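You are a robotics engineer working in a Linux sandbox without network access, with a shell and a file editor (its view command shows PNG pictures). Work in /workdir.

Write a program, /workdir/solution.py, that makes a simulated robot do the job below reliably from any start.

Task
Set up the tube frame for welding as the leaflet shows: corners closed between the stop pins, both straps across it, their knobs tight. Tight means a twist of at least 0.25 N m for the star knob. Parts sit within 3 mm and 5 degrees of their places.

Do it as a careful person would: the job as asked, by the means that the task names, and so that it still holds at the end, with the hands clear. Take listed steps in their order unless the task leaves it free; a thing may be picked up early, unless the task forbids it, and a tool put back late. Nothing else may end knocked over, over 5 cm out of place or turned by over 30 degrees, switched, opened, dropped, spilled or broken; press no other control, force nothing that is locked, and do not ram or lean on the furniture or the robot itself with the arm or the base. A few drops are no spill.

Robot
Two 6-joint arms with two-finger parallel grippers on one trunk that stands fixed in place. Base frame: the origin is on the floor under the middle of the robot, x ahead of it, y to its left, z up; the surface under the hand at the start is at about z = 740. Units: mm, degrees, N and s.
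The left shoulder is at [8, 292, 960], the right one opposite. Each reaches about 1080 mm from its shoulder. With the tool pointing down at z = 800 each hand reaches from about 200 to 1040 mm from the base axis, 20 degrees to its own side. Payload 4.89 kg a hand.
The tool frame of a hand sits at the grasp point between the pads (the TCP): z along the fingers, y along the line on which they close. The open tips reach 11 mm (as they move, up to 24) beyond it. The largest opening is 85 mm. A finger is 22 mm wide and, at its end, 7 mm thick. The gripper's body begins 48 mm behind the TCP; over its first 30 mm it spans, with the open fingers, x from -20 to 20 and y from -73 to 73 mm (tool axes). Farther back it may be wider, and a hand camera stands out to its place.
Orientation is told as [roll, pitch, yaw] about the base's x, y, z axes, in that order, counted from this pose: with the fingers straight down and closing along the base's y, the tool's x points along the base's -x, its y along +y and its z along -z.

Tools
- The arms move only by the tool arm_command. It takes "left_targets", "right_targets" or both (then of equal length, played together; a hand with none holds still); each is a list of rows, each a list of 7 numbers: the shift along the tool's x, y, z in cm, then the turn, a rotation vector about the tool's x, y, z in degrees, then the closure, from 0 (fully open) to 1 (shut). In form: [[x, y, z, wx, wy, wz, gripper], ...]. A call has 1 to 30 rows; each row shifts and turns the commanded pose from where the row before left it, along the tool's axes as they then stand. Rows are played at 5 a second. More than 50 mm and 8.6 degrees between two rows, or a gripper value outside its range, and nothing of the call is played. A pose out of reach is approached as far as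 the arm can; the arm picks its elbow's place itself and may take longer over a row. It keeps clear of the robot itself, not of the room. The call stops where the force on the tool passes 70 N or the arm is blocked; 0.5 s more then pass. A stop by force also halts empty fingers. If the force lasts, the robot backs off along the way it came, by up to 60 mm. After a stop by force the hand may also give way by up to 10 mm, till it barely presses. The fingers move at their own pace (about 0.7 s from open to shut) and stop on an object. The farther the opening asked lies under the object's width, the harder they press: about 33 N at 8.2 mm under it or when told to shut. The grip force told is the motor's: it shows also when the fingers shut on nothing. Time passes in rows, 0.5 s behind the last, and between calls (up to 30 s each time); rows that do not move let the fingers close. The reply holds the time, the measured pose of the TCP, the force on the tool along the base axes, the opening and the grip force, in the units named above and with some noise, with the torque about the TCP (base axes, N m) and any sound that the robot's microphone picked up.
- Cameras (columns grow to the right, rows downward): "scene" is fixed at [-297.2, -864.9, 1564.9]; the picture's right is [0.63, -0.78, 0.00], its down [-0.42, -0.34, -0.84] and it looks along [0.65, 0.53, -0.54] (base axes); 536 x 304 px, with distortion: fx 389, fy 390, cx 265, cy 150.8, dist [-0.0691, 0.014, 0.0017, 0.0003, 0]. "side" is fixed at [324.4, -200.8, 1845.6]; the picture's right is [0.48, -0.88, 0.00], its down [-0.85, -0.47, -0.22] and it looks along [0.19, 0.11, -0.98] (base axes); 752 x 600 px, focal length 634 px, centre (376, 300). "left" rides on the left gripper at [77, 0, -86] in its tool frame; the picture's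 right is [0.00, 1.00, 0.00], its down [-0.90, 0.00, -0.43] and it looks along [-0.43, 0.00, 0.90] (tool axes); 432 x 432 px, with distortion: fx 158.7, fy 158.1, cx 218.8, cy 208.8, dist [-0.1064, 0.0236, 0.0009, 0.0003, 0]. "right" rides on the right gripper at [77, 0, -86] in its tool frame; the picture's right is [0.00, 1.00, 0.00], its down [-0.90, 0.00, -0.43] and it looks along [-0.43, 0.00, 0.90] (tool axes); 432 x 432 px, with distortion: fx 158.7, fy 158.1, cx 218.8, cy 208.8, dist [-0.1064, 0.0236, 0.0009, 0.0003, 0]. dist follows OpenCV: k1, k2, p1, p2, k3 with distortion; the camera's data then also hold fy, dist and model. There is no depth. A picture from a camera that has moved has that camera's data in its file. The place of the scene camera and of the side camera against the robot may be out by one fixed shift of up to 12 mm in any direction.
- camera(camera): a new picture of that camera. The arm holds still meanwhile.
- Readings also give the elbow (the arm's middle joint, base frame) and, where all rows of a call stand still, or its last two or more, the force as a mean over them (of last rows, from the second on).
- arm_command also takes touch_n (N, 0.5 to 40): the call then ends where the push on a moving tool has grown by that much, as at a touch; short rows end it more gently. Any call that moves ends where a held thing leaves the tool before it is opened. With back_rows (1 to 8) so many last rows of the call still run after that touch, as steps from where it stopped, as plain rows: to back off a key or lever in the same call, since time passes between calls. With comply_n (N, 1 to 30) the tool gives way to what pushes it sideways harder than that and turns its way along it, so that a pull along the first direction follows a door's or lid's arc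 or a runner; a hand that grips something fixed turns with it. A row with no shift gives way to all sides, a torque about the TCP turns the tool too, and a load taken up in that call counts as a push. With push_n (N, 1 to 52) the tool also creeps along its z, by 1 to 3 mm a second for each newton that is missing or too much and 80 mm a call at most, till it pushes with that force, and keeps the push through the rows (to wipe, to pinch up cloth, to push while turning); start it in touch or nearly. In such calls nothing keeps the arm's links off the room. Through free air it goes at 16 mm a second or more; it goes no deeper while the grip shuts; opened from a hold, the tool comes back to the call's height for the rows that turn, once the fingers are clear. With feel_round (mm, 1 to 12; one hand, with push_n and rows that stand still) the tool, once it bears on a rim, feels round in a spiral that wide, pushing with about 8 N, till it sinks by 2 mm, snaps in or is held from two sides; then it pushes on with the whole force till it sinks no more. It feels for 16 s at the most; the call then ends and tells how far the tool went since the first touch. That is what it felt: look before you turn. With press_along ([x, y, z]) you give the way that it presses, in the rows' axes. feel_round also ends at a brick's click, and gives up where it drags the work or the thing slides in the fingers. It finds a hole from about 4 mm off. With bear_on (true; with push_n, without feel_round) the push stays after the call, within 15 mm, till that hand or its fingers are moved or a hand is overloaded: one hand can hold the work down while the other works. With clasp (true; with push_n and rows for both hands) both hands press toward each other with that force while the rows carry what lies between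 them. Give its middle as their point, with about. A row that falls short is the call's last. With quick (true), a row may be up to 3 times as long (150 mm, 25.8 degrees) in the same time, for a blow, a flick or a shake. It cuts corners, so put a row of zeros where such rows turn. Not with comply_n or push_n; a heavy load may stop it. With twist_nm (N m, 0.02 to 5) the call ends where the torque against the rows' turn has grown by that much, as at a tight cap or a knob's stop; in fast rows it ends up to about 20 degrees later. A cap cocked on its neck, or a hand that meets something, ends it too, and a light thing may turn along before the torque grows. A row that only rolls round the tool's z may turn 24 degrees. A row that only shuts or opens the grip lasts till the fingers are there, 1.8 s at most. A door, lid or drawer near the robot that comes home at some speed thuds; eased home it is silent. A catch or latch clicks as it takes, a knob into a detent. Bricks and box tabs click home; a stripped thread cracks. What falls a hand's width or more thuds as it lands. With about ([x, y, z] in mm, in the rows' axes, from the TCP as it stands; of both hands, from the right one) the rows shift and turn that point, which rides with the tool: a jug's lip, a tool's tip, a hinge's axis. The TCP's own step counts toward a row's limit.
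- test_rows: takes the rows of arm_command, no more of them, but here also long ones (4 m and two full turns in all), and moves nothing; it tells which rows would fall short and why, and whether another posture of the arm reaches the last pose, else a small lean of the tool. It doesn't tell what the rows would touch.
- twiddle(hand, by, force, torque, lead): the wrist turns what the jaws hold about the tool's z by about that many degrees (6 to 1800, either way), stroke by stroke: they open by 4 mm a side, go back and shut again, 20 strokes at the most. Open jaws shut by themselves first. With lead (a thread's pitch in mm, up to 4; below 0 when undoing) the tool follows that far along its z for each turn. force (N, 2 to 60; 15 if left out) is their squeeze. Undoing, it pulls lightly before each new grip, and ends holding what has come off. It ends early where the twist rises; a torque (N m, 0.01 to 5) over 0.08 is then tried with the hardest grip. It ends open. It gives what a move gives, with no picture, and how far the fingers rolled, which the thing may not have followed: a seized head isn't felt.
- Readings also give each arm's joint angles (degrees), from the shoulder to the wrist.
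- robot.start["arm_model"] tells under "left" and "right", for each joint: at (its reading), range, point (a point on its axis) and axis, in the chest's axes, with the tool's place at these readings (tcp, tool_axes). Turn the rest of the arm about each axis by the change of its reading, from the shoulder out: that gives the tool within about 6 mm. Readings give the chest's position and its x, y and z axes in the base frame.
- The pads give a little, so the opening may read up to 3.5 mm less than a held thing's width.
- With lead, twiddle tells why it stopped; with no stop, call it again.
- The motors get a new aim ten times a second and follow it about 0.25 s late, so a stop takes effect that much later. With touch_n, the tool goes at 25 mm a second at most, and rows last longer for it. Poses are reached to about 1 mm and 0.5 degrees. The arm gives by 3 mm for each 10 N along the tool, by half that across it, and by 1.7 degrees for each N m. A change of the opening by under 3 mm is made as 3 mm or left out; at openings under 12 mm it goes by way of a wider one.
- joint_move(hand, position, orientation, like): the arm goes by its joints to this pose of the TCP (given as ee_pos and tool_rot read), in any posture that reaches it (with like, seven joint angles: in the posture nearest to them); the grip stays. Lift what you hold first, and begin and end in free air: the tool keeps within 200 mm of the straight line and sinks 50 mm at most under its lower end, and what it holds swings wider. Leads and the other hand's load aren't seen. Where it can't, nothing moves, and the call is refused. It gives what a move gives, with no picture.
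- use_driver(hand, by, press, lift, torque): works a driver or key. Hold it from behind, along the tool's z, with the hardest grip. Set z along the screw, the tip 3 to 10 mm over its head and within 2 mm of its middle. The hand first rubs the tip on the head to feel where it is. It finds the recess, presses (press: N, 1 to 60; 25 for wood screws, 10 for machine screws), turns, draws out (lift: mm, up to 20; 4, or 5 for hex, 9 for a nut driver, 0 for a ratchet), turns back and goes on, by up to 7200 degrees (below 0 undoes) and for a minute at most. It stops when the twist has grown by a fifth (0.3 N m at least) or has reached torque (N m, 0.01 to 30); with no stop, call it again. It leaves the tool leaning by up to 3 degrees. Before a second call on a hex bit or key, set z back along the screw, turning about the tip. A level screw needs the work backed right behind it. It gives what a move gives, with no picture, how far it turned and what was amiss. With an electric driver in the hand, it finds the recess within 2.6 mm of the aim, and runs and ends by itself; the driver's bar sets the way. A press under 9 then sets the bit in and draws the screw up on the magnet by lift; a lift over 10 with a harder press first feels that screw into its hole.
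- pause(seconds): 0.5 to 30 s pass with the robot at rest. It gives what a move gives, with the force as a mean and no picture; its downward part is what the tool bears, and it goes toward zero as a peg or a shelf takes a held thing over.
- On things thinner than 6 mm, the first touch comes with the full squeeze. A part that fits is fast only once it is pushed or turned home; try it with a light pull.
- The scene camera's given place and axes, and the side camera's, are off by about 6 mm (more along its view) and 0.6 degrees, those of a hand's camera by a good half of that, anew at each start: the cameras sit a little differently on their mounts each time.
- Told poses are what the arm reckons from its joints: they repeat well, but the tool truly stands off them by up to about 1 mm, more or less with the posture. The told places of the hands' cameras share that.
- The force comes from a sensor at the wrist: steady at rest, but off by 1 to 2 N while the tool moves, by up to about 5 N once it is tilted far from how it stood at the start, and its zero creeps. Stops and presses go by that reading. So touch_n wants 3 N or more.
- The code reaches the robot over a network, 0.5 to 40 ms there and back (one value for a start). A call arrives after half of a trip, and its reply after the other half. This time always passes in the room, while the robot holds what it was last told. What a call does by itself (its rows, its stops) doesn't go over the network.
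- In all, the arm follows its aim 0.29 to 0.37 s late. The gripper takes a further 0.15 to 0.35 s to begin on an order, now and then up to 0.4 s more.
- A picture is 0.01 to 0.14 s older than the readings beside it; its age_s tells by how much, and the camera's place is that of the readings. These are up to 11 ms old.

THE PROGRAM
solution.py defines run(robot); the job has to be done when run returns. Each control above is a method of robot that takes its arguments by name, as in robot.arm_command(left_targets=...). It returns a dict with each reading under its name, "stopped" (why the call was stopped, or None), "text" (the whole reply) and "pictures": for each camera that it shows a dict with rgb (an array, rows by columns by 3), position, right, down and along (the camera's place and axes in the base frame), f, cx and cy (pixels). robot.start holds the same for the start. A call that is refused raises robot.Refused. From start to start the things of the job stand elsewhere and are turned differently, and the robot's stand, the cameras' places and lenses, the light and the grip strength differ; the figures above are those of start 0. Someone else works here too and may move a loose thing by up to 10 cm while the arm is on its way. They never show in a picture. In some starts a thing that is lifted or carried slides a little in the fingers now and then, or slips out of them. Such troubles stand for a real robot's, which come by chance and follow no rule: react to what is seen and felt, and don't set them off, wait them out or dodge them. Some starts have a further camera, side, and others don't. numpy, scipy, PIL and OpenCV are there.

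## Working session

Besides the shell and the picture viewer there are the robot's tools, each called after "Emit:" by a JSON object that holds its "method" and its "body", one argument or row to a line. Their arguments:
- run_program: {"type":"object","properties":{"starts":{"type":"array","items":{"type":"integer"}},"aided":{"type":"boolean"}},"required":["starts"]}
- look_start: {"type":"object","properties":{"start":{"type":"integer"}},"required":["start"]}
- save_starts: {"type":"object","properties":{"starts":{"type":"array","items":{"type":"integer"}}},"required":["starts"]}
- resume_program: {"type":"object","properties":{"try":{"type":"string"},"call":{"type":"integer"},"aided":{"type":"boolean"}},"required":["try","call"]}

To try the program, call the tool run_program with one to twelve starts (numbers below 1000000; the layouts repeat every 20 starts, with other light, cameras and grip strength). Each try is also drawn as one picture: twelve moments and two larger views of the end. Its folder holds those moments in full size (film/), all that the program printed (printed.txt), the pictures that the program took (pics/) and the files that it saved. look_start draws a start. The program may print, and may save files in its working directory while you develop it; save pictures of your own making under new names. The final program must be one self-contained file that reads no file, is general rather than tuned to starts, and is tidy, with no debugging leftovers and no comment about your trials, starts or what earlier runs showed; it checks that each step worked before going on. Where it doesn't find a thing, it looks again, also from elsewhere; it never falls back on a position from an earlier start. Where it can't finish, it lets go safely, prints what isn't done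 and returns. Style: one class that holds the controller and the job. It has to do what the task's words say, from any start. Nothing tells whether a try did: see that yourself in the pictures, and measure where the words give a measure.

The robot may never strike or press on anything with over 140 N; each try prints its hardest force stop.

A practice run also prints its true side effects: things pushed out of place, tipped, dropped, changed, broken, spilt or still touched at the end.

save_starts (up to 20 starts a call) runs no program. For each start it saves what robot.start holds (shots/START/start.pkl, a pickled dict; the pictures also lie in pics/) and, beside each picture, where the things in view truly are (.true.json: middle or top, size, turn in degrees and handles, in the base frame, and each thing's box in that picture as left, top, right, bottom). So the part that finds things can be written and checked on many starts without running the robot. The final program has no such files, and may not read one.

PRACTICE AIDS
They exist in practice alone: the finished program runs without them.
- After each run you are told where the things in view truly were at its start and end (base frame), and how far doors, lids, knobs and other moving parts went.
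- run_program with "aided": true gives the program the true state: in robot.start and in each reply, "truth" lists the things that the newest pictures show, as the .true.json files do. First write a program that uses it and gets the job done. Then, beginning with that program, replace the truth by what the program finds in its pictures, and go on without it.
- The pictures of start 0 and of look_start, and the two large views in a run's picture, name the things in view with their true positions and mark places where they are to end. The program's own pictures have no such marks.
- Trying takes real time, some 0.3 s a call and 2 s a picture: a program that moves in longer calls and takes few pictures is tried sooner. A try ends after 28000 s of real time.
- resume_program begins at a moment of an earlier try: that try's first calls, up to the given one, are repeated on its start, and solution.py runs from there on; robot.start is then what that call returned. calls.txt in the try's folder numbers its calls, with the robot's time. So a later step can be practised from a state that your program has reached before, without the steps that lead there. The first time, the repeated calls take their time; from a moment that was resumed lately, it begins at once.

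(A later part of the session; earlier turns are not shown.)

```bash
cd /workdir && cat src/d_job.py
```

```text
# ----------------------------------------------------------------- the job

class Setback(Exception):
    """A step did not work out as planned."""


class FrameSetter:
    def __init__(self, robot):
        self.robot = robot
        self.reading = robot.start
        self.base = {hand: np.add(robot.start["chest position"], robot.start["arm_model"][hand]["point"][0])
                     for hand in SIDE}
        self.opening = dict.fromkeys(SIDE, FULL_OPENING)
        self.mount = dict.fromkeys(SIDE, np.eye(4))
        self.white = dict.fromkeys(SIDE, np.zeros(3))
        self.rng = np.random.default_rng(0)
        self.hand = "right"     # the hand at work; the other one is parked
        self.held = None        # the part in that hand, with its pose in the tool's frame
        self.things = []        # all else that is known to be on the table, the plate first
        self.spots = None       # points of the table among the things, for setting parts down
        self.tries = Counter()  # how often each place has been tried
        self.snags = 0          # how many grips in a row have come to nothing
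        self.tight = set()      # the studs whose knobs are tight, by their y on the plate

    @property
    def plate(self):
        return self.things[0].pose

    @property
    def table(self):
        return self.plate[2, 3] - PLATE_HEIGHT

    # ---- the arms

    def read(self, name):
        return np.array(self.reading[f"{self.hand}_{name}"], float)

    def tool(self, hand=None):
        hand = hand or self.hand
        turn = Rotation.from_euler("xyz", self.reading[f"{hand}_tool_rot"], degrees=True)
        return pose(self.reading[f"{hand}_ee_pos"], turn.as_rotvec(degrees=True)) @ DOWN

    def posture(self, hand, tools):
        """For tool poses: their lean, their yaw within the wrist's range, the wrist's twist and the arm's stretch."""
        fingers = tools[..., :3, 2]
        lean = -righting(-fingers)
        upright = pose(turn=-lean) @ tools @ DOWN
        arm = tools[..., :3, 3] - WRIST_BACK * fingers - self.base[hand]
        bearing = np.degrees(np.arctan2(arm[..., 1], arm[..., 0]))
        twist = (np.degrees(np.arctan2(upright[..., 1, 0], upright[..., 0, 0])) - bearing + 180) % 360 - 180
        link = unit(np.cross(fingers, np.cross(UP, arm)))
        return SimpleNamespace(lean=lean, yaw=bearing + twist, twist=twist,
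                               stretch=norm(arm - WRIST_LINK * link, axis=-1))

    def way(self, hand, start, end, step=49, turn=8):
        """The poses after start up to end, on a straight line, with the wrist keeping off its stop."""
        ends = [(tool, self.posture(hand, tool)) for tool in (start, end)]
        a, b = (np.r_[tool[:3, 3], posture.lean, posture.yaw] for tool, posture in ends)
        gap = b - a
        count = int(max(norm(gap[:3]) / step, (norm(gap[3:6]) + abs(gap[6])) / turn)) + 1
        between = np.linspace(a, b, count + 1)[1:]
        return pose(between[:, :3], between[:, 3:6]) @ spin(between[:, 6]) @ DOWN

    def rows(self, hand, tools, **limits):
        path = [self.tool(hand)]
        for tool in tools:
            path.extend(self.way(hand, path[-1], tool, **limits))
        steps = inv(path[:-1]) @ np.array(path[1:])
        closure = np.full(len(steps), 1 - self.opening[hand] / FULL_OPENING)
        return np.c_[steps[:, :3, 3] / 10, turn_of(steps), closure].tolist()

    def follow(self, tools, **options):
        """Move through these poses; gives why the arm stopped early, or None."""
        rows = self.rows(self.hand, tools)
        for first in range(0, len(rows), 30):
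            self.reading = self.robot.arm_command(**{f"{self.hand}_targets": rows[first:first + 30]}, **options)
            stopped = self.reading["stopped"]
            if self.held and ("left the tool" in (stopped or "") or self.read("opening") < 6):
                kind, self.held = self.held.kind, None
                raise Setback(f"the {kind} slipped out of the fingers")
            if stopped:
                return stopped
        return None

    def set_opening(self, opening):
        self.opening[self.hand] = float(np.clip(opening, 0, FULL_OPENING))
        self.follow([self.tool()])

    def upward(self, tool):
        """The way up along the pads' faces."""
        return unit(UP - tool[2, 1] * tool[:3, 1])

    def raised(self, tool, margin):
        """The pose, raised until the hand and its load keep this far from everything."""
        if not self.things:
            return tool
        openings = [self.read("opening")] + [self.opening[self.hand]] * (not self.held)
        cloud = np.concatenate([gripper_points(int(opening)) for opening in openings])
        if self.held:
            cloud = np.r_[cloud, transform(self.held.pose, self.held.shape.skin)]
        while (lack := margin - room(self.things, transform(tool, cloud))) > 0:
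            tool = moved(tool, max(lack, 2) * UP)
        return tool

    def travel(self, end, step=45, margin=24):
        """Go up, over whatever is in the way, and down to this pose."""
        start = self.tool()
        tools = np.array([self.raised(tool, margin) for tool in [start, *self.way(self.hand, start, end, step, 7.5)]])
        rows_apart = np.abs(np.subtract.outer(range(len(tools)), range(len(tools))))
        tools[:, 2, 3] = (tools[:, 2, 3] - 0.4 * step * np.maximum(rows_apart - 1, 0)).max(1)
        rise, sink = self.way(self.hand, start, tools[0], step), self.way(self.hand, tools[-1], end, step)
        stopped = self.follow([*rise, *tools, tools[-1], *sink])
        if stopped:
            raise Setback(stopped)
        if norm(self.tool()[:3, 3] - end[:3, 3]) > 10:
            raise Setback("the hand did not get where it was sent")

    def park(self):
        rest = pose(self.base[self.hand] + (440, 140 * SIDE[self.hand], 70)) @ DOWN
        if norm(self.tool()[:3, 3] - rest[:3, 3]) > 20:
            self.travel(rest)

    def use(self, hand):
        if hand != self.hand:
            self.park()
            self.hand = hand

    def reachable(self, hand, tool):
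        """Ask the robot about a leaning pose; the stretch and the twist tell all about an upright one."""
        if tilt(-tool[:3, 2]) < 17:
            return True
        if hand != self.hand:
            self.park()
        rows = self.rows(hand, [tool], step=300, turn=30)
        return "every row is in reach" in self.robot.test_rows(**{f"{hand}_targets": rows})["text"]

    # ---- looking

    def look(self):
        picture = self.robot.camera(camera=self.hand)["pictures"][self.hand]
        return make_view(picture, self.mount[self.hand], self.white[self.hand], self.tool(), self.read("opening"))

    def look_from(self, tool):
        """A picture, with the fingers open, from this pose or the nearest one that is free and in reach."""
        self.opening[self.hand] = FULL_OPENING
        place = (inv(self.plate) @ tool)[:2, 3] if self.things else np.zeros(2)
        tool = moved(tool, np.r_[np.clip(place, TABLE[0] + 120, TABLE[1] - 120) - place, 0])
        inward = unit((self.base[self.hand] - tool[:3, 3]) * (1, 1, 0))
        while self.posture(self.hand, self.raised(tool, 24)).stretch > ARM_LENGTH - 10:
            tool = moved(tool, 15 * inward)
        self.travel(self.raised(tool, 24))
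        return self.look()

    def find_plate(self):
        """Look along the table for the grid of holes, then from right above it."""
        for y in (0, 250, -200):
            where = np.array([660, y, 770.0])
            for _ in range(3):
                found = find_grid(self.look_from(pose(where + (20, 0, 200)) @ DOWN), where[2])
                if found is None:
                    break
                plate, lead = found
                if lead >= 3:
                    return plate if plate[0, 0] > 0 else plate @ spin(180)
                where = plate[:3, 3]
        raise Setback("the plate was not found")

    def calibrate(self, plate):
        """Find how this hand's camera sits, and its white, from views of the plate; gives the plate's pose."""
        for lift in (0, 25, 50):
            views = [self.look_from(pose(plate[:3, 3] + shift + lift * UP, turn) @ DOWN)
                     for shift, turn in CALIBRATION_STANCES]
            mount, where, error = solve_mount(views, plate)
            if error < 0.25:
                steel = transform(where, HOLES + (14, 14, 0))
                white = np.median([sample(view.log, project(view, steel)) for view in views], (0, 1))
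                self.mount[self.hand], self.white[self.hand] = mount, white - white[1]
                return where
        raise Setback("the hand camera could not be calibrated")

    def survey(self):
        """Pictures of this hand's side of the table."""
        mirror = np.array([1, SIDE[self.hand], 1])
        return [self.look_from(pose(self.plate[:3, 3] + mirror * shift, turn) @ DOWN) for shift, turn in SURVEY_STANCES]

    def look_round(self, point):
        """Three pictures of a place, from different sides."""
        above = np.r_[point[:2], self.plate[2, 3] + 140]
        stretch = {hand: self.posture(hand, pose(above + (110, 0, 0)) @ DOWN).stretch for hand in SIDE}
        if stretch[self.hand] > ARM_LENGTH:
            self.use(min(stretch, key=stretch.get))
        return [self.look_from(pose(above + shift) @ DOWN) for shift in ((10, 100, 0), (130, 0, 0), (10, -100, 0))]

    def area(self, middle=None):
        """Places to search, as x, y and z in the plate's frame: all the table, or a part round a point."""
        corners = TABLE
        if middle is not None:
            corners = np.clip(transform(inv(self.plate), middle[None])[:, :2] + [[-260], [260]], *TABLE)
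        return [np.arange(low, high, AREA_STEP) for low, high in [*corners.T, (6 - PLATE_HEIGHT, 64)]]

    def lacking(self):
        """The kinds of all things whose whereabouts aren't known, one entry for each."""
        needed = Counter({"block": 1, **{kind: len(goals) for kind, goals in STEPS.items()}})
        return list((needed - Counter(thing.kind for thing in self.things)).elements())

    def others(self, thing):
        return [other for other in self.things if other is not thing]

    def forget(self, thing):
        self.things = self.others(thing)

    def take_stock(self, views, area, good=certain):
        """Check the known things against new pictures and search these for the rest; gives the doubtful finds."""
        for thing in [thing for thing in self.things if thing.kind in ("block", *STEPS)]:
            others = self.others(thing)
            if len(list(mitres(thing, others))) == 2:
                seen = fit(thing, views, others, FRAMED, thing.pose[:3, :3])
            else:
                seen = fit(thing, views, others, RESTING if thing.resting else FREE)
            close = [view for view in views if nearness(view, thing.pose[:3, 3]) > 0.7
                     and sample(view.free, project(view, thing.pose[:3, 3]))]
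            if len(close) < 2 or seen.edges_seen < 40:
                continue
            if likeness(seen) < (0.7 if self.goal_of(thing) is not None else 1.05):
                self.forget(thing)
            elif convincing(seen):
                thing.pose = seen.pose
        doubtful = []
        for kind in self.lacking():
            found = search(kind, views, self.things + [find for find in doubtful if find.kind == kind], area, self.rng)
            (self.things if good(found) else doubtful).append(found)
        for thing in self.things:
            thing.gap = widest_gap(thing, views, self.others(thing))
        return doubtful

    def complete_stock(self, doubtful):
        """Look closer at doubtful finds, then over the whole table, until no part is missing."""
        for everywhere in (False, True):
            if everywhere and self.lacking():
                views = self.look_round(self.plate[:3, 3])
                for hand in sorted(SIDE, key=self.hand.__ne__):
                    self.use(hand)
                    views += self.survey()
                doubtful = self.take_stock(views, self.area())
            for find in doubtful:
                if find.kind in self.lacking() and find.colour_match > 0.2:
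                    place = find.pose[:3, 3]
                    self.take_stock(self.look_round(place), self.area(place), convincing if everywhere else certain)

    def look_again(self, point):
        self.complete_stock(self.take_stock(self.look_round(point), self.area(point)))

    def get_ready(self):
        """Find the plate, calibrate both cameras, and find everything on the table."""
        self.use("left")
        self.things = [new_thing("plate", self.find_plate())]
        plates, views = [], []
        for hand in SIDE:
            self.use(hand)
            plates.append(self.calibrate(self.plate))
            self.things[0].pose = pose(np.mean(plates, 0)[:3, 3], turn_of(np.mean(plates, 0)))
            views += self.survey()
        for kind in TALL:
            found = search_standing(kind, views, self.things, self.area(), self.rng)
            if likeness(found) > 0.75:
                self.things.append(found)
        self.complete_stock(self.take_stock(views, self.area()))
        corners = np.concatenate([transform(thing.pose, thing.shape.points) for thing in self.things])[:, :2]
        spots = grid(*[np.arange(low, high, 20) for low, high in zip(corners.min(0), corners.max(0))], [self.table])
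        self.spots = spots[Delaunay(corners).find_simplex(spots[:, :2]) >= 0]

    # ---- choosing a grip

    def effort(self, hand, tools, openings, floor):
        """How awkward each of these tool poses is for an arm; infinite where it can't be taken."""
        corners = np.array([gripper_corners(opening) for opening in openings])
        lowest = (tools[..., 2, :3] @ corners.transpose(0, 2, 1)).min(-1) + tools[..., 2, 3]
        slant = tilt(-tools[..., :3, 2])
        possible = (slant < 62) & (lowest > floor + 1.2)
        cost = np.full(possible.shape, np.inf)
        if possible.any():
            posture = self.posture(hand, tools[possible])
            strain = (slant[possible] / 5 + 4 * ramp(slant[possible], 45, 62) + np.abs(posture.twist) / 90
                      + 2 * ramp(posture.stretch, 770, ARM_LENGTH))
            cost[possible] = np.where((np.abs(posture.twist) < 155) & (posture.stretch < ARM_LENGTH), strain, np.inf)
        return cost

    @staticmethod
    def crowding(tool, width, things):
        """The cost of tight quarters for a grip at this pose, and the opening to use there."""
        for play, cost in ((11, 0), (6, 4)):
            least = clearance(things, transform(tool, gripper_points(width + play))).min()
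            if least > 0.8:
                return cost + 3 * ramp(least, 5, 0.8), width + play
        return np.inf, None

    def best_grip(self, hand, grips, stations, things, limit=np.inf):
        """The cheapest grip that serves each station, given as (the part's possible poses, the floor's height)."""
< truncated lines 301-423 >
...f.held.pose), 18, margin)

    def lower(self, where, heights, touch, dip=0):
        """Take the held part down through these heights over a pose; gives the height at which it ends."""
        depth, axis = self.held.shape.depth, np.cross(UP, where[:3, 1])
        path = [moved(where, height * UP, dip * ramp(height, depth - 4, depth) * axis) for height in heights]
        self.follow(path @ inv(self.held.pose), touch_n=touch)
        return self.height_over(where)

    def height_over(self, where):
        return (self.tool() @ self.held.pose)[2, 3] - where[2, 3]

    def insert(self, goal):
        """Bring the held part home to a pose, given in the plate's frame."""
        kind, model = self.held.kind, self.held.shape
        depth, (touch, push) = model.depth, model.forces
        clear_background = pose((0, -35 * (kind == "short tube"), 0))
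        for _ in range(3):
            self.carry(self.plate @ goal @ clear_background, depth)
            view = self.look()
            self.check_hold(view, SLID)
            load = new_thing(kind, view.tool @ self.held.pose)
            where = fit(self.things[0], [view], [*self.things, load], ANCHORED, reaches=(3, 2, 2)).pose @ goal
            first = depth + 4 + model.dip / 6
            self.lower(where, [self.height_over(where), first + 2, first], 10, model.dip)
            height = self.lower(where, np.arange(first - 2, depth - 5.1, -1), touch, model.dip)
            if not model.dip and max(depth - 3.5, 1.3) < height < depth + 3:
                down = -self.tool()[2, :3]
                self.follow([self.tool()] * 8, push_n=min(push, 18), feel_round=4, press_along=down.tolist())
                height = self.height_over(where)
            for force in (push, 1.33 * push):
                if 1 < height < depth:
                    height = self.lower(where, np.arange(height - 1, -2 - force / 2, -2), force, model.dip)
            if height < model.seated:
                return
            self.follow([moved(self.tool(), (depth + 14 - height) * share * UP) for share in (0.2, 0.6, 1, 1)])
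        raise Setback(f"the {kind} does not go home")

    def let_go(self, opening):
        """Ease off, open, and draw back far enough to see the part; gives the part where it was left."""
        tool = self.tool()
        part = new_thing(self.held.kind, tool @ self.held.pose)
        pressing = self.read("contact_force")[2]
        if pressing > 6:
            self.follow([moved(tool, ARM_GIVE * pressing * UP)])
        self.held = None
        self.set_opening(opening)
        self.draw_back(60 + part.shape.radius / 5)
        return part

    def draw_back(self, distance):
        tool = self.tool()
        self.follow([moved(tool, step * self.upward(tool)) for step in (8, 30, distance, distance)])

    def confirm(self, part, goal):
        """See that a part that was let go of lies in its place."""
        where = self.plate @ goal
        level = next(settled(part.shape, moved(part.pose, (where - part.pose)[2, 3] * UP), self.things), None)
        if level is not None:
            part = fit(new_thing(part.kind, level, resting=True), [self.look()], self.things, RESTING)
        if not convincing(part) or (misfit(part, where) > part.shape.tolerance).any():
            raise Setback(f"the {part.kind} is not seen in its place")
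        self.things.append(part)

    def set_down(self, where, opening):
        self.carry(where, 0)
        self.lower(where, (8, 5, 3, 1.5, 0, -1.5), 4)
        wider = [wide for wide in range(opening, opening + 15)
                 if room(self.things, transform(self.tool(), gripper_corners(wide))) > 0]
        self.let_go(max(wider, default=opening))

    def drag(self, part):
        """Slide a part to where it has more room, with the shut fingers on its top; False if there is no way."""
        skin = transform(part.pose, part.shape.skin)
        top = np.r_[skin[skin[:, 2] > skin[:, 2].max() - 2, :2].mean(0), skin[:, 2].max()]
        shift = roomier(skin, self.others(part))
        presses = [(spin(yaw) @ pose(finger_reach(0) * UP) @ DOWN, 0, 0) for yaw in range(0, 360, 15)]
        stations = [(pose([top + share * shift]), self.table) for share in (0, 0.5, 1)]
        plans = [self.best_grip(hand, presses, stations, self.others(part)) for hand in SIDE]
        if not shift.any() or not any(plans):
            return False
        plan = min(filter(None, plans), key=lambda plan: plan.cost + 3 * (plan.hand != self.hand))
        self.use(plan.hand)
        self.opening[self.hand], self.snags = 0, 0
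        tool = plan.poses[0] @ plan.grip
        self.travel(moved(tool, 30 * UP))
        self.forget(part)
        if self.follow([moved(tool, height * UP) for height in (15, 6, *range(4, -7, -2))], touch_n=5):
            shares = np.r_[np.zeros(5), np.linspace(0, 1 + ARM_GIVE * DRAG_FORCE / norm(shift), 20)]
            self.follow(moved(self.tool(), shares[:, None] * shift), push_n=DRAG_FORCE)
        self.draw_back(40)
        self.look_again(top + shift)
        return True

    def start_thread(self):
        """Turn the held knob under a light push, and back if it binds; tells whether it then holds against a pull."""
        tool = self.tool()
        angles = np.r_[0, 0, np.arange(0, min(self.posture(self.hand, tool).twist + 160, 150), 7.5)]
        if self.follow(moved(tool, turn=-angles[:, None] * UP), push_n=4, twist_nm=0.15):
            self.follow([tool])
        tool = self.tool()
        caught = self.follow([moved(tool, height * UP) for height in np.arange(1, 8)], touch_n=6)
        if caught:
            self.follow([tool])
        return bool(caught)

    def screw_on(self, goal):
        """Turn the knob between the jaws down its stud until it is tight."""
        start = self.tool()
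        for _ in range(8):
            self.reading = self.robot.twiddle(hand=self.hand, by=600, force=20, torque=KNOB_TORQUE, lead=THREAD_LEAD)
            self.opening[self.hand] = float(self.read("opening"))
            stopped = self.reading["stopped"]
            if stopped:
                break
            lowest = (self.plate @ goal @ SHAPES["star knob"].grips_level)[2, 3]
            start[2, 3] = max(start[2, 3] - THREAD_LEAD * self.reading["fingers rolled"] / 360, lowest)
            level = moved(self.tool(), start[:3, 3] - self.tool()[:3, 3], righting(-self.tool()[:3, 2]))
            self.follow([moved(level, 5 * UP)] * 2)
            self.follow([moved(level, 2 * UP), level])
        tool = self.tool()
        self.draw_back(60)
        if "torque asked for" not in (stopped or ""):
            raise Setback(stopped or "the star knob does not get tight")
        where = self.plate @ goal
        self.confirm(new_thing("star knob", pose(where[:3, 3], self.posture(self.hand, tool).yaw * UP)), goal)
        self.tight.add(goal[1, 3])

    # ---- the steps

    def goal_of(self, thing):
        """The place of the leaflet in which a thing lies, or None; once work has gone on from it, more leeway holds."""
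        later = list(STEPS.values())[[*STEPS, thing.kind].index(thing.kind) + 1:]
        leeway = 1.35 if any(self.tries[id(goal)] for goals in later for goal in goals) else 1
        for goal in STEPS.get(thing.kind, ()):
            widest = WIDEST_GAP + 0.3 * (self.tries[id(goal)] - 1)
            if max(*misfit(thing, self.plate @ goal) / thing.shape.tolerance, thing.gap / widest) <= leeway:
                return goal
        return None

    def covers(self, part):
        """The other parts that lie on this one."""
        return [thing for thing in self.others(part) if thing.kind in STEPS and lies_over(thing, part)]

    def topmost(self, part):
        """What has to be lifted first to get at a part: the part itself, where nothing lies on it."""
        for _ in STEPS:
            part = (self.covers(part) or [part])[0]
        return part

    def open_steps(self):
        filled = [id(self.goal_of(thing)) for thing in self.things]
        return [(kind, goal) for kind, goals in STEPS.items() for goal in goals
                if id(goal) not in filled or (kind == "star knob" and goal[1, 3] not in self.tight)]

    def fill(self, kind, goal):
        """Put a part in its place or, where no grip allows that, turn it on the table so that one will."""
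        loose = [thing for thing in self.things if thing.kind in STEPS and self.goal_of(thing) is None]
        placed = new_thing(kind, self.plate @ goal)
        if in_the_way := [thing for thing in loose if thing.kind != kind and lies_over(placed, thing)]:
            return self.turn_over([self.topmost(thing) for thing in in_the_way])
        parts = [thing for thing in loose if thing.kind == kind]
        aim = goal
        if kind == "star knob":
            aim = moved(goal, THREAD_LENGTH * UP)
            for knob in [thing for thing in self.things if thing.kind == kind]:
                if (misfit(knob, self.plate @ moved(goal, THREAD_LENGTH / 2 * UP)) < (8, 8)).all():
                    return self.retighten(knob, goal)
        strays = [part for part in parts if not part.resting or part.pose[2, 3] > self.plate[2, 3]]
        parts = strays or parts
        plan = self.plan(parts, self.plate @ aim @ SHAPES[kind].same, self.plate[2, 3])
        if not plan:
            return self.turn_over([self.topmost(part) for part in parts])
        if self.snags >= 2 and self.drag(plan.part):
            return None
        self.pick(plan)
        if kind == "star knob":
            return self.put_on(plan, goal)
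        self.insert(inv(self.plate) @ plan.poses[1])
        return self.confirm(self.let_go(plan.openings[1]), goal)

    def put_on(self, plan, goal):
        """Set the held knob on its stud and screw it on, with a new grip if this one is not along its axis."""
        for _ in range(3):
            self.insert(inv(self.plate) @ plan.poses[1])
            if tilt(-self.tool()[:3, 2]) > 2.5 or abs(self.held.pose[0, 3]) > 1.5:
                self.things.append(knob := self.let_go(plan.openings[1]))
                return self.retighten(knob, goal)
            if self.start_thread():
                self.held = None
                return self.screw_on(goal)
        raise Setback("the star knob does not catch on its thread")

    def retighten(self, knob, goal):
        """Take a knob that is on its stud from straight above, and screw it on."""
        where = moved(knob.pose, ((self.plate @ goal)[:3, 3] - knob.pose[:3, 3]) * (1, 1, 0), righting(knob.pose[:3, 2]))
        tools = where @ knob.shape.same @ knob.shape.grips_level
        self.use(min(SIDE, key=lambda hand: self.posture(hand, tools[0]).stretch + 200 * (hand != self.hand)))
        tool = tools[np.abs(self.posture(self.hand, tools).twist).argmin()]
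        self.opening[self.hand] = 55
        self.travel(moved(tool, 40 * UP))
        if any(self.follow([moved(tool, (height + 3) * UP), moved(tool, height * UP)], touch_n=8) for height in (6, 0)):
            raise Setback("the fingers met something on their way to the star knob")
        self.forget(knob)
        self.screw_on(goal)

    def turn_over(self, parts):
        """Set one of these parts down in the open, as nearly upright as one grip allows; else drag it, or look again."""
        loose = [part for part in parts if part.kind != "star knob" or self.goal_of(part) is None]
        for part in loose if self.snags < 2 else ():
            slant = tilt((part.pose @ part.shape.same)[:, :3, 2]).min()
            near = (part.pose[:3, 3] + self.plate[:3, 3]) / 2
            for lean in [lean for lean in part.shape.leans if lean <= slant + 8]:
                plan = self.plan([part], self.lay_bys(part.shape, lean, self.others(part), near), self.table)
                if plan:
                    self.pick(plan)
                    self.set_down(plan.poses[1], plan.openings[1])
                    self.look_again(plan.poses[1][:3, 3])
                    return
        self.snags = 0
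        if not any(self.drag(part) for part in loose):
            for part in loose:
                self.forget(part)
            for part in parts:
                self.look_again(part.pose[:3, 3])
            self.complete_stock([])

    def free_hand(self):
        """Set down whatever the hand holds, and open it."""
        if self.held:
            grips = [(inv(self.held.pose), int(self.read("opening")), 0)]
            for lean in self.held.shape.leans:
                goals = self.lay_bys(self.held.shape, lean, self.things, self.tool()[:3, 3])
                plan = self.best_grip(self.hand, grips, [(goals, self.table)], self.things)
                if plan:
                    return self.set_down(plan.poses[0], plan.openings[0])
            self.lower(self.tool() @ self.held.pose, np.arange(0, -120, -3), 4)
            self.let_go(self.read("opening") + 10)
        else:
            if self.opening[self.hand] == 0:
                self.set_opening(self.read("opening") + 10)
            self.draw_back(40)

    def recover(self):
        """After a setback, free the hand and see where everything is now."""
        places = [self.tool()[:3, 3]]
        for _ in range(3):
            try:
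                self.free_hand()
                places.append(self.tool()[:3, 3])
                views = self.look_round(places[0]) if norm((places[-1] - places[0])[:2]) > 80 else []
                doubtful = self.take_stock(views + self.look_round(places[-1]), self.area(places[-1]))
                return self.complete_stock(doubtful)
            except (Setback, self.robot.Refused) as trouble:
                print(f"While recovering: {trouble}.")

    def work(self):
        """Do the first open step until none is left; look over the plate after each kind of part."""
        while steps := self.open_steps():
            kind, goal = steps[0]
            self.tries[id(goal)] += 1
            if self.tries[id(goal)] > MOST_TRIES:
                raise Setback(f"a {kind} could not be placed")
            try:
                self.fill(kind, goal)
                if kind != "long tube" and kind not in dict(self.open_steps()):
                    self.look_again(self.plate[:3, 3])
            except (Setback, self.robot.Refused) as trouble:
                print(f"Placing a {kind}: {trouble}.")
                self.recover()

    def run(self):
        try:
            self.get_ready()
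            self.work()
        except (Setback, self.robot.Refused) as trouble:
            print(f"Giving up: {trouble}.")
        with suppress(Setback, self.robot.Refused):
            if self.held:
                self.free_hand()
            self.park()
        for kind, goal in self.open_steps():
            print(f"Not done: the {kind} at ({goal[0, 3]:.0f}, {goal[1, 3]:.0f}) on the plate.")
        if not self.open_steps():
            print("The frame is set up and both knobs are tight.")


def run(robot):
    FrameSetter(robot).run()
```

```bash
cd /workdir && cut -c1-260 runs/027_start26/dev.txt | head -80; cat src/z_dev.py
```

```text
FILL star knob [  0. -50.] after call 352 cpu 1
PLAN 0.0s ('right', 6.0, array([ 0.  ,  0.  , 16.81]), [(0.0, -11.0), (0.0, 0.0)], [48, 48])
     c 353 t772 r  [809.2, -323.4, 833.7] [0.2, 0.1, -10.9] F [0.2, -0.4, 1.0] T [0.06, 0.03, 0.01] op 48.5  
   pic 0 call 354
   fit star knob [ 809.14 -324.02  751.72] yaw 169.4 tilt 0.0 R e0.95 c0.81 n114 | err [ 0.14 -0.02  0.72] yaw 109.0 tilt 0
     c 355 t773 r  [808.9, -324.6, 796.2] [0.1, -0.3, -10.4] F [0.3, -0.5, 0.9] T [0.06, 0.05, 0.02] op 48.5  
     c 356 t775 r {'touch_n': 8} [809.4, -323.8, 775.4] [-0.3, 0.3, -10.9] F [0.5, -0.2, 0.6] T [0.03, 0.07, 0.02] op 48.5  
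     c 357 t776 r {'touch_n': 8} [809.2, -324.5, 768.3] [0.1, -0.3, -10.9] F [0.4, -0.7, 0.9] T [0.09, 0.08, 0.02] op 48.5  
     c 358 t778 r  [809.1, -324.6, 768.4] [0.1, -0.3, -10.7] F [0.4, -0.7, 0.9] T [0.09, 0.09, 0.02] op 36.8  
   pic 1 call 359
   fit star knob [ 809.23 -324.45  751.72] yaw 168.7 tilt 0.1  e0.88 c0.67 n112 | err [ 0.23 -0.45 -0.28] yaw 109.0 tilt 0
   fit star knob [ 809.21 -324.46  751.72] yaw 169.2 tilt 0.1  e0.86 c0.67 n112 | err [ 0.21 -0.46 -0.28] yaw 109.0 tilt 0
HOLD star knob guess  err [ 0.04 -0.56 -0.28] yaw 109.0 tilt 0 tilt 0.1 => chosen  err [ 0.21 -0.46 -0.28]  tilt 0.1
     c 360 t783 r  [664.3, -90.8, 856.9] [0.1, -0.2, 0.0] F [0.1, -0.3, 0.2] T [0.05, 0.03, 0.02] op 36.8  
   pic 2 call 361
   fit star knob [664.4  -90.62 840.15] yaw 180.0 tilt 1.5  e0.89 c0.29 n111 | err [0.4  0.38 0.15] yaw 120.0 tilt 0
   fit star knob [663.91 -90.64 840.59] yaw -179.9 tilt 0.2  e0.89 c0.31 n112 | err [-0.09  0.36  0.59] yaw 120.0 tilt 0
HOLD star knob guess  err [0.36 0.36 0.22] yaw 120.0 tilt 0 tilt 0.1 => chosen  err [-0.09  0.36  0.59]  tilt 0.2
   fit plate [664.72 -39.99 772.23] yaw 0.1 tilt 0.0  e0.96 c0.00 n166
     c 362 t784 r {'touch_n': 10} [665.4, -89.2, 850.3] [0.0, -0.3, 0.0] F [0.3, -0.4, 0.6] T [0.04, 0.05, 0.02] op 36.8  
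     height 6.3
     c 363 t786 r {'touch_n': 4} [665.3, -90.2, 844.4] [0.2, 0.2, 0.5] F [-1.2, 1.4, 0.6] T [-0.01, 0.06, 0.02] op 36.8 stopped in row 6 (right hand): the force on the tool changed by as muc 
     height 0.4
     c 364 t791 r {'push_n': 4, 'twist_nm': 0.15} [665.1, -90.2, 843.9] [0.2, 0.2, -127.3] F [0.3, -0.4, 3.4] T [0.1, 0.1, 0.06] op 36.8  
     c 365 t792 r {'touch_n': 6} [665.1, -90.2, 843.9] [0.2, 0.2, -127.2] F [0.2, -0.6, -0.3] T [0.08, 0.11, -0.02] op 36.8 stopped in row 6 (right hand): the force on the tool changed by as muc 
     c 366 t793 r  [665.1, -90.2, 843.9] [0.2, 0.2, -127.2] F [0.6, -0.5, 0.4] T [0.08, 0.11, -0.02] op 36.8  
     c 367 t845 r {'by': 600, 'force': 20, 'torque': 0.45, 'lead': 1.5} [664.9, -90.1, 841.5] [-0.4, -0.5, -7.6] F [0.3, -0.6, 1.0] T [0.08, 0.05, -0.01] op 54.5  {'fingers rolled': 600.0}
     c 368 t846 r  [665.2, -90.1, 846.6] [0.3, -0.2, -7.6] F [0.5, -0.6, 0.6] T [0.08, 0.08, -0.01] op 54.5  
     c 369 t847 r  [665.1, -90.4, 841.3] [-0.2, 0.0, -7.6] F [0.2, -0.4, 0.8] T [0.06, 0.04, 0.01] op 54.5  
     c 370 t890 r {'by': 600, 'force': 20, 'torque': 0.45, 'lead': 1.5} [665.2, -90.2, 839.3] [-0.2, 0.7, -67.0] F [0.4, -0.4, 0.7] T [0.05, 0.07, 0.01] op 54.5  {'fingers rolled': 600.0}
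     c 371 t890 r  [665.4, -90.2, 843.4] [-0.2, 0.0, -67.0] F [0.3, -0.4, 0.5] T [0.05, 0.06, -0.01] op 54.5  
     c 372 t892 r  [664.1, -89.9, 839.0] [0.1, -0.4, -67.0] F [0.3, -0.5, 0.7] T [0.06, 0.06, 0.02] op 54.5  
     c 373 t934 r {'by': 600, 'force': 20, 'torque': 0.45, 'lead': 1.5} [665.4, -90.2, 837.8] [-0.4, -0.6, -127.3] F [0.3, -0.3, 0.4] T [0.04, 0.05, 0.0] op 54.5  {'fingers rolled': 600.0}
     c 374 t935 r  [665.0, -90.5, 840.8] [0.1, 0.0, -127.3] F [0.4, -0.5, 0.3] T [0.06, 0.05, 0.0] op 54.5  
     c 375 t936 r  [665.4, -90.2, 836.6] [0.1, 0.0, -127.3] F [0.3, -0.3, 0.6] T [0.04, 0.04, 0.01] op 54.5  
     c 376 t972 r {'by': 600, 'force': 20, 'torque': 0.45, 'lead': 1.5} [665.4, -89.9, 836.4] [-0.2, -0.1, 25.7] F [0.4, -0.7, 0.3] T [0.09, 0.07, 0.01] op 54.5 the twist at the wrist rose to the torque asked for {'fingers rolled': 239.0}
     c 377 t974 r  [665.1, -90.4, 896.6] [-0.2, -0.1, 25.7] F [0.3, -0.4, 0.5] T [0.05, 0.04, -0.01] op 54.5  
   pic 3 call 378
   fit star knob [665.15 -90.07 818.71] yaw 24.4 tilt 0.0 R e0.91 c0.66 n116 | err [ 0.15 -0.07  0.71] yaw 84.0 tilt 0
     c 379 t976 r  [675.1, 60.8, 912.2] [0.3, 0.1, 0.0] F [0.1, -0.4, 0.1] T [0.05, 0.02, 0.0] op 85.2  
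   pic 4 call 380
     c 381 t978 r  [794.3, -41.0, 912.7] [-0.4, 0.1, 0.0] F [0.4, -0.4, 0.2] T [0.05, 0.06, 0.0] op 85.2  
   pic 5 call 382
     c 383 t981 r  [674.8, -139.7, 911.9] [0.0, -0.1, 0.0] F [0.4, -0.4, 0.3] T [0.05, 0.07, 0.0] op 85.2  
   pic 6 call 384
STOCK
   fit block [ 554.91 -340.79  751.2 ] yaw -90.1 tilt 0.0 R e0.94 c0.87 n80
   fit stop pin [764.08  59.53 776.64] yaw 30.0 tilt 0.0 R e0.97 c0.85 n123 | err [-0.92 -0.47  0.64] yaw -71.0 tilt 0
   fit stop pin [664.26 109.54 776.61] yaw 45.5 tilt 0.0 R e0.97 c0.88 n123 | err [-0.74 -0.46  0.61] yaw -56.0 tilt 0
   fit stop pin [564.73  59.74 776.64] yaw 44.9 tilt 0.0 R e0.96 c0.83 n98 | err [-0.27 -0.26  0.64] yaw -53.0 tilt 0
   fit stop pin [ 764.6  -139.78  776.59] yaw 15.2 tilt 0.0 R e0.92 c0.86 n126 | err [-0.4   0.22  0.59] yaw -85.0 tilt 0
   fit stop pin [ 665.27 -189.63  776.57] yaw 15.0 tilt 0.0 R e0.93 c0.88 n125 | err [0.27 0.37 0.57] yaw -73.0 tilt 0
   fit stop pin [ 564.87 -140.32  776.63] yaw 29.7 tilt 0.0 R e0.85 c0.83 n98 | err [-0.13 -0.32  0.63] yaw -66.0 tilt 0
   fit long tube [739.33 -39.24 784.7 ] yaw 90.0 tilt 0.0 R e0.93 c0.66 n67 | err [-0.67  0.76  0.7 ] yaw 90.0 tilt 0
   fit long tube [590.38 -41.13 784.71] yaw -90.3 tilt 0.0 R e0.57 c0.69 n60 | err [ 0.38 -0.13  0.71] yaw -90.0 tilt 0
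   fit short tube [ 665.07 -163.95  784.7 ] yaw 0.0 tilt 0.0 R e0.95 c0.81 n62 | err [0.07 0.05 0.7 ] yaw 0.0 tilt 0
   fit short tube [665.27  83.83 784.71] yaw 179.9 tilt 0.0 R e0.93 c0.82 n62 | err [-0.73 -0.17  0.71] yaw 180.0 tilt 0
   fit strap [664.49   9.72 802.2 ] yaw 0.4 tilt 0.0 R e0.96 c0.68 n120 | err [-0.51 -0.28  0.2 ] yaw -180.0 tilt 0
   fit strap [664.57 -90.1  802.18] yaw -0.3 tilt 0.0 R e0.95 c0.68 n120 | err [-0.43 -0.1   0.18] yaw 180.0 tilt 0
   fit star knob [664.79   9.68 818.7 ] yaw 28.6 tilt 0.0 R e0.88 c0.50 n345 | err [-0.21 -0.32  0.7 ] yaw 149.0 tilt 0
   fit star knob [665.13 -90.2  818.7 ] yaw 24.4 tilt 0.0 R e0.89 c0.50 n354 | err [ 0.13 -0.2   0.7 ] yaw 84.0 tilt 0
STOCK lacking [] gaps [0.2, 1.5, 0.2, 1.5]
     c 385 t986 r  [498.3, -559.7, 1027.8] [0.0, 0.0, 0.0] F [0.7, -0.3, 0.6] T [0.04, 0.12, 0.0] op 85.2  


import pickle, traceback, copy, os, time, glob
np.set_printoptions(suppress=True, precision=2, linewidth=220)
LOG = open('dev.txt', 'w')
def note(*a): print(*a, file=LOG, flush=True)
NAMES = {'stop pin': 'stop pin', 'long mitered tube': 'long tube', 'short mitered tube': 'short tube', 'clamp strap': 'strap', 'star knob': 'star knob'}
class Proxy:
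    def __init__(s, r):
        s.r = r; s.start = dict(r.start); s.Refused = r.Refused; s.last = r.start; s.log = []; s.n = 0; s.job = None; s.cmd = {}; s.moves = []
    def camera(s, camera):
        o = s.r.camera(camera=camera); s.n += 1
        p = dict(o['pictures'][camera]); p.update(cam=camera, call=s.n, truth=o.get('truth'), read={k: v for k, v in s.last.items() if k not in ('pictures', 'truth', 'text', 'arm_model')})
        p['things'] = [(t.kind, t.pose.copy(), t.resting) for t in s.job.things]; p['held'] = s.job.held and (s.job.held.kind, s.job.held.pose.copy())
        s.log.append(p); note('   pic', len(s.log) - 1, 'call', s.n); return o
    def test_rows(s, **k):
        s.n += 1; o = s.r.test_rows(**k); note('   test', o['text'][:150]); return o
    def __getattr__(s, name):
        def f(**k):
            s.n += 1; h = s.job.hand; cmd = s.cmd.get(h); cmd = s.job.tool() if cmd is None else cmd; aim = s.job.tool()
            o = s.last = getattr(s.r, name)(**k)
            for row in k.get(h + '_targets', []): st = pose(10 * np.array(row[:3]), row[3:6]); cmd = cmd @ st; aim = aim @ st
            now = FrameSetter.tool(SimpleNamespace(reading=o), h); plain = name == 'arm_command' and not o['stopped'] and 'push_n' not in k
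            s.cmd[h] = cmd if plain else None; s.moves.append((s.n, h, k, cmd, aim, now, plain, {a: b for a, b in o.items() if a not in ('pictures', 'truth')}))
            note('     c', s.n, 't%.0f' % o['time_s'], h[0], {a: b for a, b in k.items() if 'targets' not in a and a != 'hand'} or '', o[h + '_ee_pos'], o[h + '_tool_rot'], 'F', o[h + '_contact_force'], 'T', o[h + '_wrist_torque'], 'op', o[h + '_opening'], (o['stopped'] or '')[:70],
                 {a: b for a, b in o.items() if 'went' in a or 'rolled' in a or 'sound' in a} or '')
            return o
        return f
def tell(t):
    m = t.pose; s = '%s %s yaw %.1f tilt %.1f %s e%.2f c%.2f n%d' % (t.kind, m[:3, 3], np.degrees(np.arctan2(m[1, 0], m[0, 0])), tilt(m[:3, 2]), 'R' * t.resting, t.edge_match, t.colour_match, t.edges_seen)
    T = [x for x in (P.log and P.log[-1]['truth'] or []) if NAMES.get(x['name']) == t.kind]
    if T:
        x = min(T, key=lambda x: norm(m[:3, 3] - x['centre'])); s += ' | err %s yaw %s tilt %s' % (m[:3, 3] - x['centre'], x['yaw'], x['tilt'])
    return s
DEPTH = [0]
def traced(f, name):
    def g(*a, **k):
        DEPTH[0] += 1
        try: r = f(*a, **k)
        finally: DEPTH[0] -= 1
        if not DEPTH[0] and r.edges_seen: note('  ', name, tell(r))
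        return r
    return g
fit = traced(fit, 'fit'); search = traced(search, 'SEARCH'); search_standing = traced(search_standing, 'SEARCH')
STATES = {}
class Dev(FrameSetter):
    resumed = False
    def snapshot(s, what):
        STATES[round(s.reading['time_s'], 1), P.n] = dict(tool=s.tool(), base=s.base, opening=dict(s.opening), mount=dict(s.mount), white=dict(s.white), hand=s.hand, spots=s.spots, tight=set(s.tight), tries=[s.tries[id(g)] for G in STEPS.values() for g in G], things=[(t.kind, t.pose.copy(), t.resting) for t in s.things], held=s.held and (s.held.kind, s.held.pose.copy()), what=what)
    def fill(s, kind, goal):
        s.snapshot('fill'); note('FILL', kind, goal[:2, 3], 'after call', P.n, 'cpu %.0f' % time.process_time())
        try: return super().fill(kind, goal)
        except Setback as e: note('SETBACK', e); raise
    def recover(s):
        s.snapshot('recover'); note('RECOVER after call', P.n); return super().recover()
    def plan(s, *a):
        t = time.process_time(); p = super().plan(*a)
        note('PLAN %.1fs' % (time.process_time() - t), p and (p.hand, round(float(p.cost), 1), p.grip[:3, 3], [(tilt(-(q @ p.grip)[:3, 2]).round().item(), s.posture(p.hand, q @ p.grip).yaw.round().item()) for q in p.poses], [int(o) for o in p.openings])); return p
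    def check_hold(s, view, *a):
        g = new_thing(s.held.kind, view.tool @ s.held.pose)
        try: super().check_hold(view, *a)
        finally: note('HOLD', g.kind, 'guess', tell(g).split('|')[-1], 'tilt %.1f' % tilt(g.pose[:3, 2]), '=> chosen', tell(new_thing(g.kind, view.tool @ s.held.pose)).split('|')[-1].split('yaw')[0], 'tilt %.1f' % tilt((view.tool @ s.held.pose)[:3, 2]))
    def lower(s, *a):
        h = super().lower(*a); note('     height %.1f' % h); return h
    def take_stock(s, *a):
        note('STOCK'); r = super().take_stock(*a); note('STOCK lacking', s.lacking(), 'gaps', [round(float(t.gap), 1) for t in s.things if t.gap]); return r
    def get_ready(s):
        if not s.resumed: super().get_ready()
        elif s.what == 'recover': s.recover()
if os.path.exists('/workdir/hook.py'): exec(open('/workdir/hook.py').read())
def run(robot):
    global P
    P = Proxy(robot); resumed = robot.start['time_s'] > 5
    if resumed: P.start['arm_model'] = pickle.load(open('/workdir/shots/0/start.pkl', 'rb'))['arm_model']
    P.job = job = Dev(P)
    if resumed:
        d, n = open('/workdir/resume.txt').read().split(); S = pickle.load(open(f'/workdir/runs/{d}/states.pkl', 'rb'))
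        st = [v for k, v in S.items() if k[1] == int(n)][0]; P.n = int(n); st.pop('tool')
        vars(job).update(st); job.things = [new_thing(*t) for t in st['things']]; job.held = st['held'] and new_thing(*st['held']); job.resumed = True
        job.tries = Counter(dict(zip([id(g) for G in STEPS.values() for g in G], [min(n, 1) for n in st["tries"]])))
    try: job.run()
    except Exception: traceback.print_exc(); traceback.print_exc(file=LOG)
    pickle.dump(P.log, open('log.pkl', 'wb')); pickle.dump(P.moves, open('moves.pkl', 'wb')); pickle.dump(STATES, open('states.pkl', 'wb'))
    pickle.dump((job.mount, job.white, job.plate), open('cal.pkl', 'wb')); LOG.flush()
```

```bash
cd /workdir && sed -n 298,425p src/d_job.py
```

```text
    def best_grip(self, hand, grips, stations, things, limit=np.inf):
        """The cheapest grip that serves each station, given as (the part's possible poses, the floor's height)."""
        tools, widths, grip_cost = (np.array(column) for column in zip(*grips))
        costs = [self.effort(hand, poses[None] @ tools[:, None], widths + 5, floor) for poses, floor in stations]
        openings = {}
        for _ in range(1200):
            total = grip_cost + sum(cost.min(1, initial=np.inf) for cost in costs)
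            best = total.argmin()
            if not total[best] < limit:
                break
            choices = [(k, cost[best].argmin()) for k, cost in enumerate(costs)]
            poses = [stations[k][0][i] for k, i in choices]
            if unchecked := [(k, i) for k, i in choices if (k, best, i) not in openings]:
                k, i = unchecked[0]
                extra, openings[k, best, i] = self.crowding(poses[k] @ tools[best], widths[best], things)
                costs[k][best, i] += extra
            elif beyond := [(k, i) for k, i in choices if not self.reachable(hand, poses[k] @ tools[best])]:
                k, i = beyond[0]
                costs[k][best, i] = np.inf
            else:
                return SimpleNamespace(hand=hand, grip=tools[best], width=widths[best], cost=total[best],
                                       poses=poses, openings=[openings[k, best, i] for k, i in choices])
        return None

    def plan(self, parts, goals, floor):
        """The best way for either hand to bring one of these parts to one of these poses, or None."""
        best = None
        for hand, part in product(sorted(SIDE, key=self.hand.__ne__), parts):
            if self.covers(part):
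                continue
            extra = 3 * (hand != self.hand) + norm(part.pose[:3, 3] - self.plate[:3, 3]) / 100
            grips = [(tool, width, cost + extra) for tool, width, cost in part.shape.grips]
            stations = [(part.pose @ part.shape.same, self.table), (goals, floor)]
            option = self.best_grip(hand, grips, stations, self.others(part), best.cost if best else np.inf)
            if option:
                option.part, best = part, option
        return best

    def lay_bys(self, model, lean, others, near):
        """Poses on free bits of the table for a part that leans so far from upright."""
        poses = []
        for turn in (spin(np.arange(0, 360, 30))[:, None] @ pose(turn=np.outer((lean, -lean), model.lean_axis))).reshape(-1, 4, 4):
            skin = transform(turn, model.skin)
            places = self.spots + (0.5 - skin[:, 2].min()) * UP
            room = clearance(others, places[:, None] + skin[::len(skin) // 40]).min(1)
            merit = np.where(room > 10, room - norm(places - near, axis=1) / 12, -np.inf)
            poses += [moved(turn, places[k]) for k in np.argsort(-merit)[[0, 8]] if room[k] > 10]
        return np.array(poses).reshape(-1, 4, 4)

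    # ---- handling a part

    def pick(self, plan):
        """Take a last look at the part from just above it, then grip it."""
        part = plan.part
        part.pose = plan.poses[0]
        self.use(plan.hand)
        self.opening[self.hand] = plan.openings[0]
        up = self.upward(part.pose @ plan.grip)
        self.travel(moved(part.pose @ plan.grip, (60 + part.shape.radius / 5) * up))
        seen = fit(part, [self.look()], self.things, RESTING if part.resting else ASKEW)
        self.forget(part)
        if not convincing(seen) or (misfit(seen, part.pose) > (6, 8)).any():
            raise Setback(f"the {part.kind} is not where it was seen")

        target = seen.pose @ plan.grip
        stopped = (self.follow([moved(target, height * up) for height in (50, 34, 28)])
                   or self.follow([moved(target, height * up) for height in (22, 14, 7)], touch_n=8)
                   or self.follow([moved(target, height * up) for height in (3, 1, 0)], touch_n=8))
        self.snags += 1
        if stopped and norm(self.tool()[:3, 3] - target[:3, 3]) > 2.5:
            raise Setback(f"the fingers met something on their way to the {part.kind}")
        self.set_opening(0)
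        if abs(self.read("opening") - plan.width) > 4:
            raise Setback(f"the fingers did not close on the {part.kind}")
        self.held = new_thing(part.kind, between_pads(inv(self.tool()) @ seen.pose, plan.grip))
        try:
            self.check_hold(self.look(), SHIFTED)
        except Setback:
            self.held = None
            raise
        self.pull_out()
        self.snags = 0

    def pull_out(self):
        """Draw the held part along the table, if need be, until the plate's edge is no longer over it."""
        tool = moved(self.tool(), 2.5 * UP)
        skin = transform(tool @ self.held.pose, self.held.shape.skin)
        shadow = np.c_[skin[:, :2], np.full(len(skin), self.plate[2, 3] - 6)]
        if skin[:, 2].mean() > self.plate[2, 3] - 12 or clearance(self.things[:1], shadow).min() > 4:
            return
        cloud = np.r_[skin, transform(tool, gripper_points(int(self.read("opening"))))]
        ways = []
        for direction in ring(1, 0):
            shifts = np.arange(0, 200, 5)[:, None] * direction
            free = clearance(self.things[:1], shadow + shifts[:, None]).min(1) > 8
            if free.any():
                shifts = shifts[:free.argmax() + 1]
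                squeeze = ramp(clearance(self.things, cloud + shifts[:, None]).min(1), 2, -8)
                ways.append((len(shifts) + 10 * squeeze.sum(), shifts))
        shifts = min(ways, key=lambda way: way[0])[1]
        if self.follow([moved(tool, shift) for shift in shifts], touch_n=15):
            kind, self.held = self.held.kind, None
            raise Setback(f"the {kind} does not come out from under the plate")

    def check_hold(self, view, doubt):
        """See how the part sits in the fingers; doubt tells in which ways it may have moved there."""
        guess = new_thing(self.held.kind, view.tool @ self.held.pose)
        axes = view.tool[:3, :3]
        seen = fit(guess, [view], self.things, doubt, axes, LONG_REACHES)
        if doubt is SLID and guess.shape.compact:
            steadier = fit(guess, [view], self.things, SUNK, axes, LONG_REACHES)
            strained = misfit(seen, guess.pose)[1] > 3.5
        else:
            steadier = fit(guess, [view], self.things, FIRM, axes, (2, 2, 2))
            strained = misfit(steadier, guess.pose)[0] > 1.2
        if not strained and steadier.edge_match > seen.edge_match - 0.15:
            seen = steadier
        if seen.edge_match < seen.shape.least_match:
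            raise Setback(f"the {seen.kind} is not seen in the fingers as it should be")
        self.held.pose = inv(view.tool) @ seen.pose

    def carry(self, where, lift):
        """Bring the held part over a pose, gently."""
        margin = 9 + self.held.shape.radius / 12
        self.travel(moved(where, (lift + margin) * UP) @ inv(self.held.pose), 18, margin)

    def lower(self, where, heights, touch, dip=0):
```

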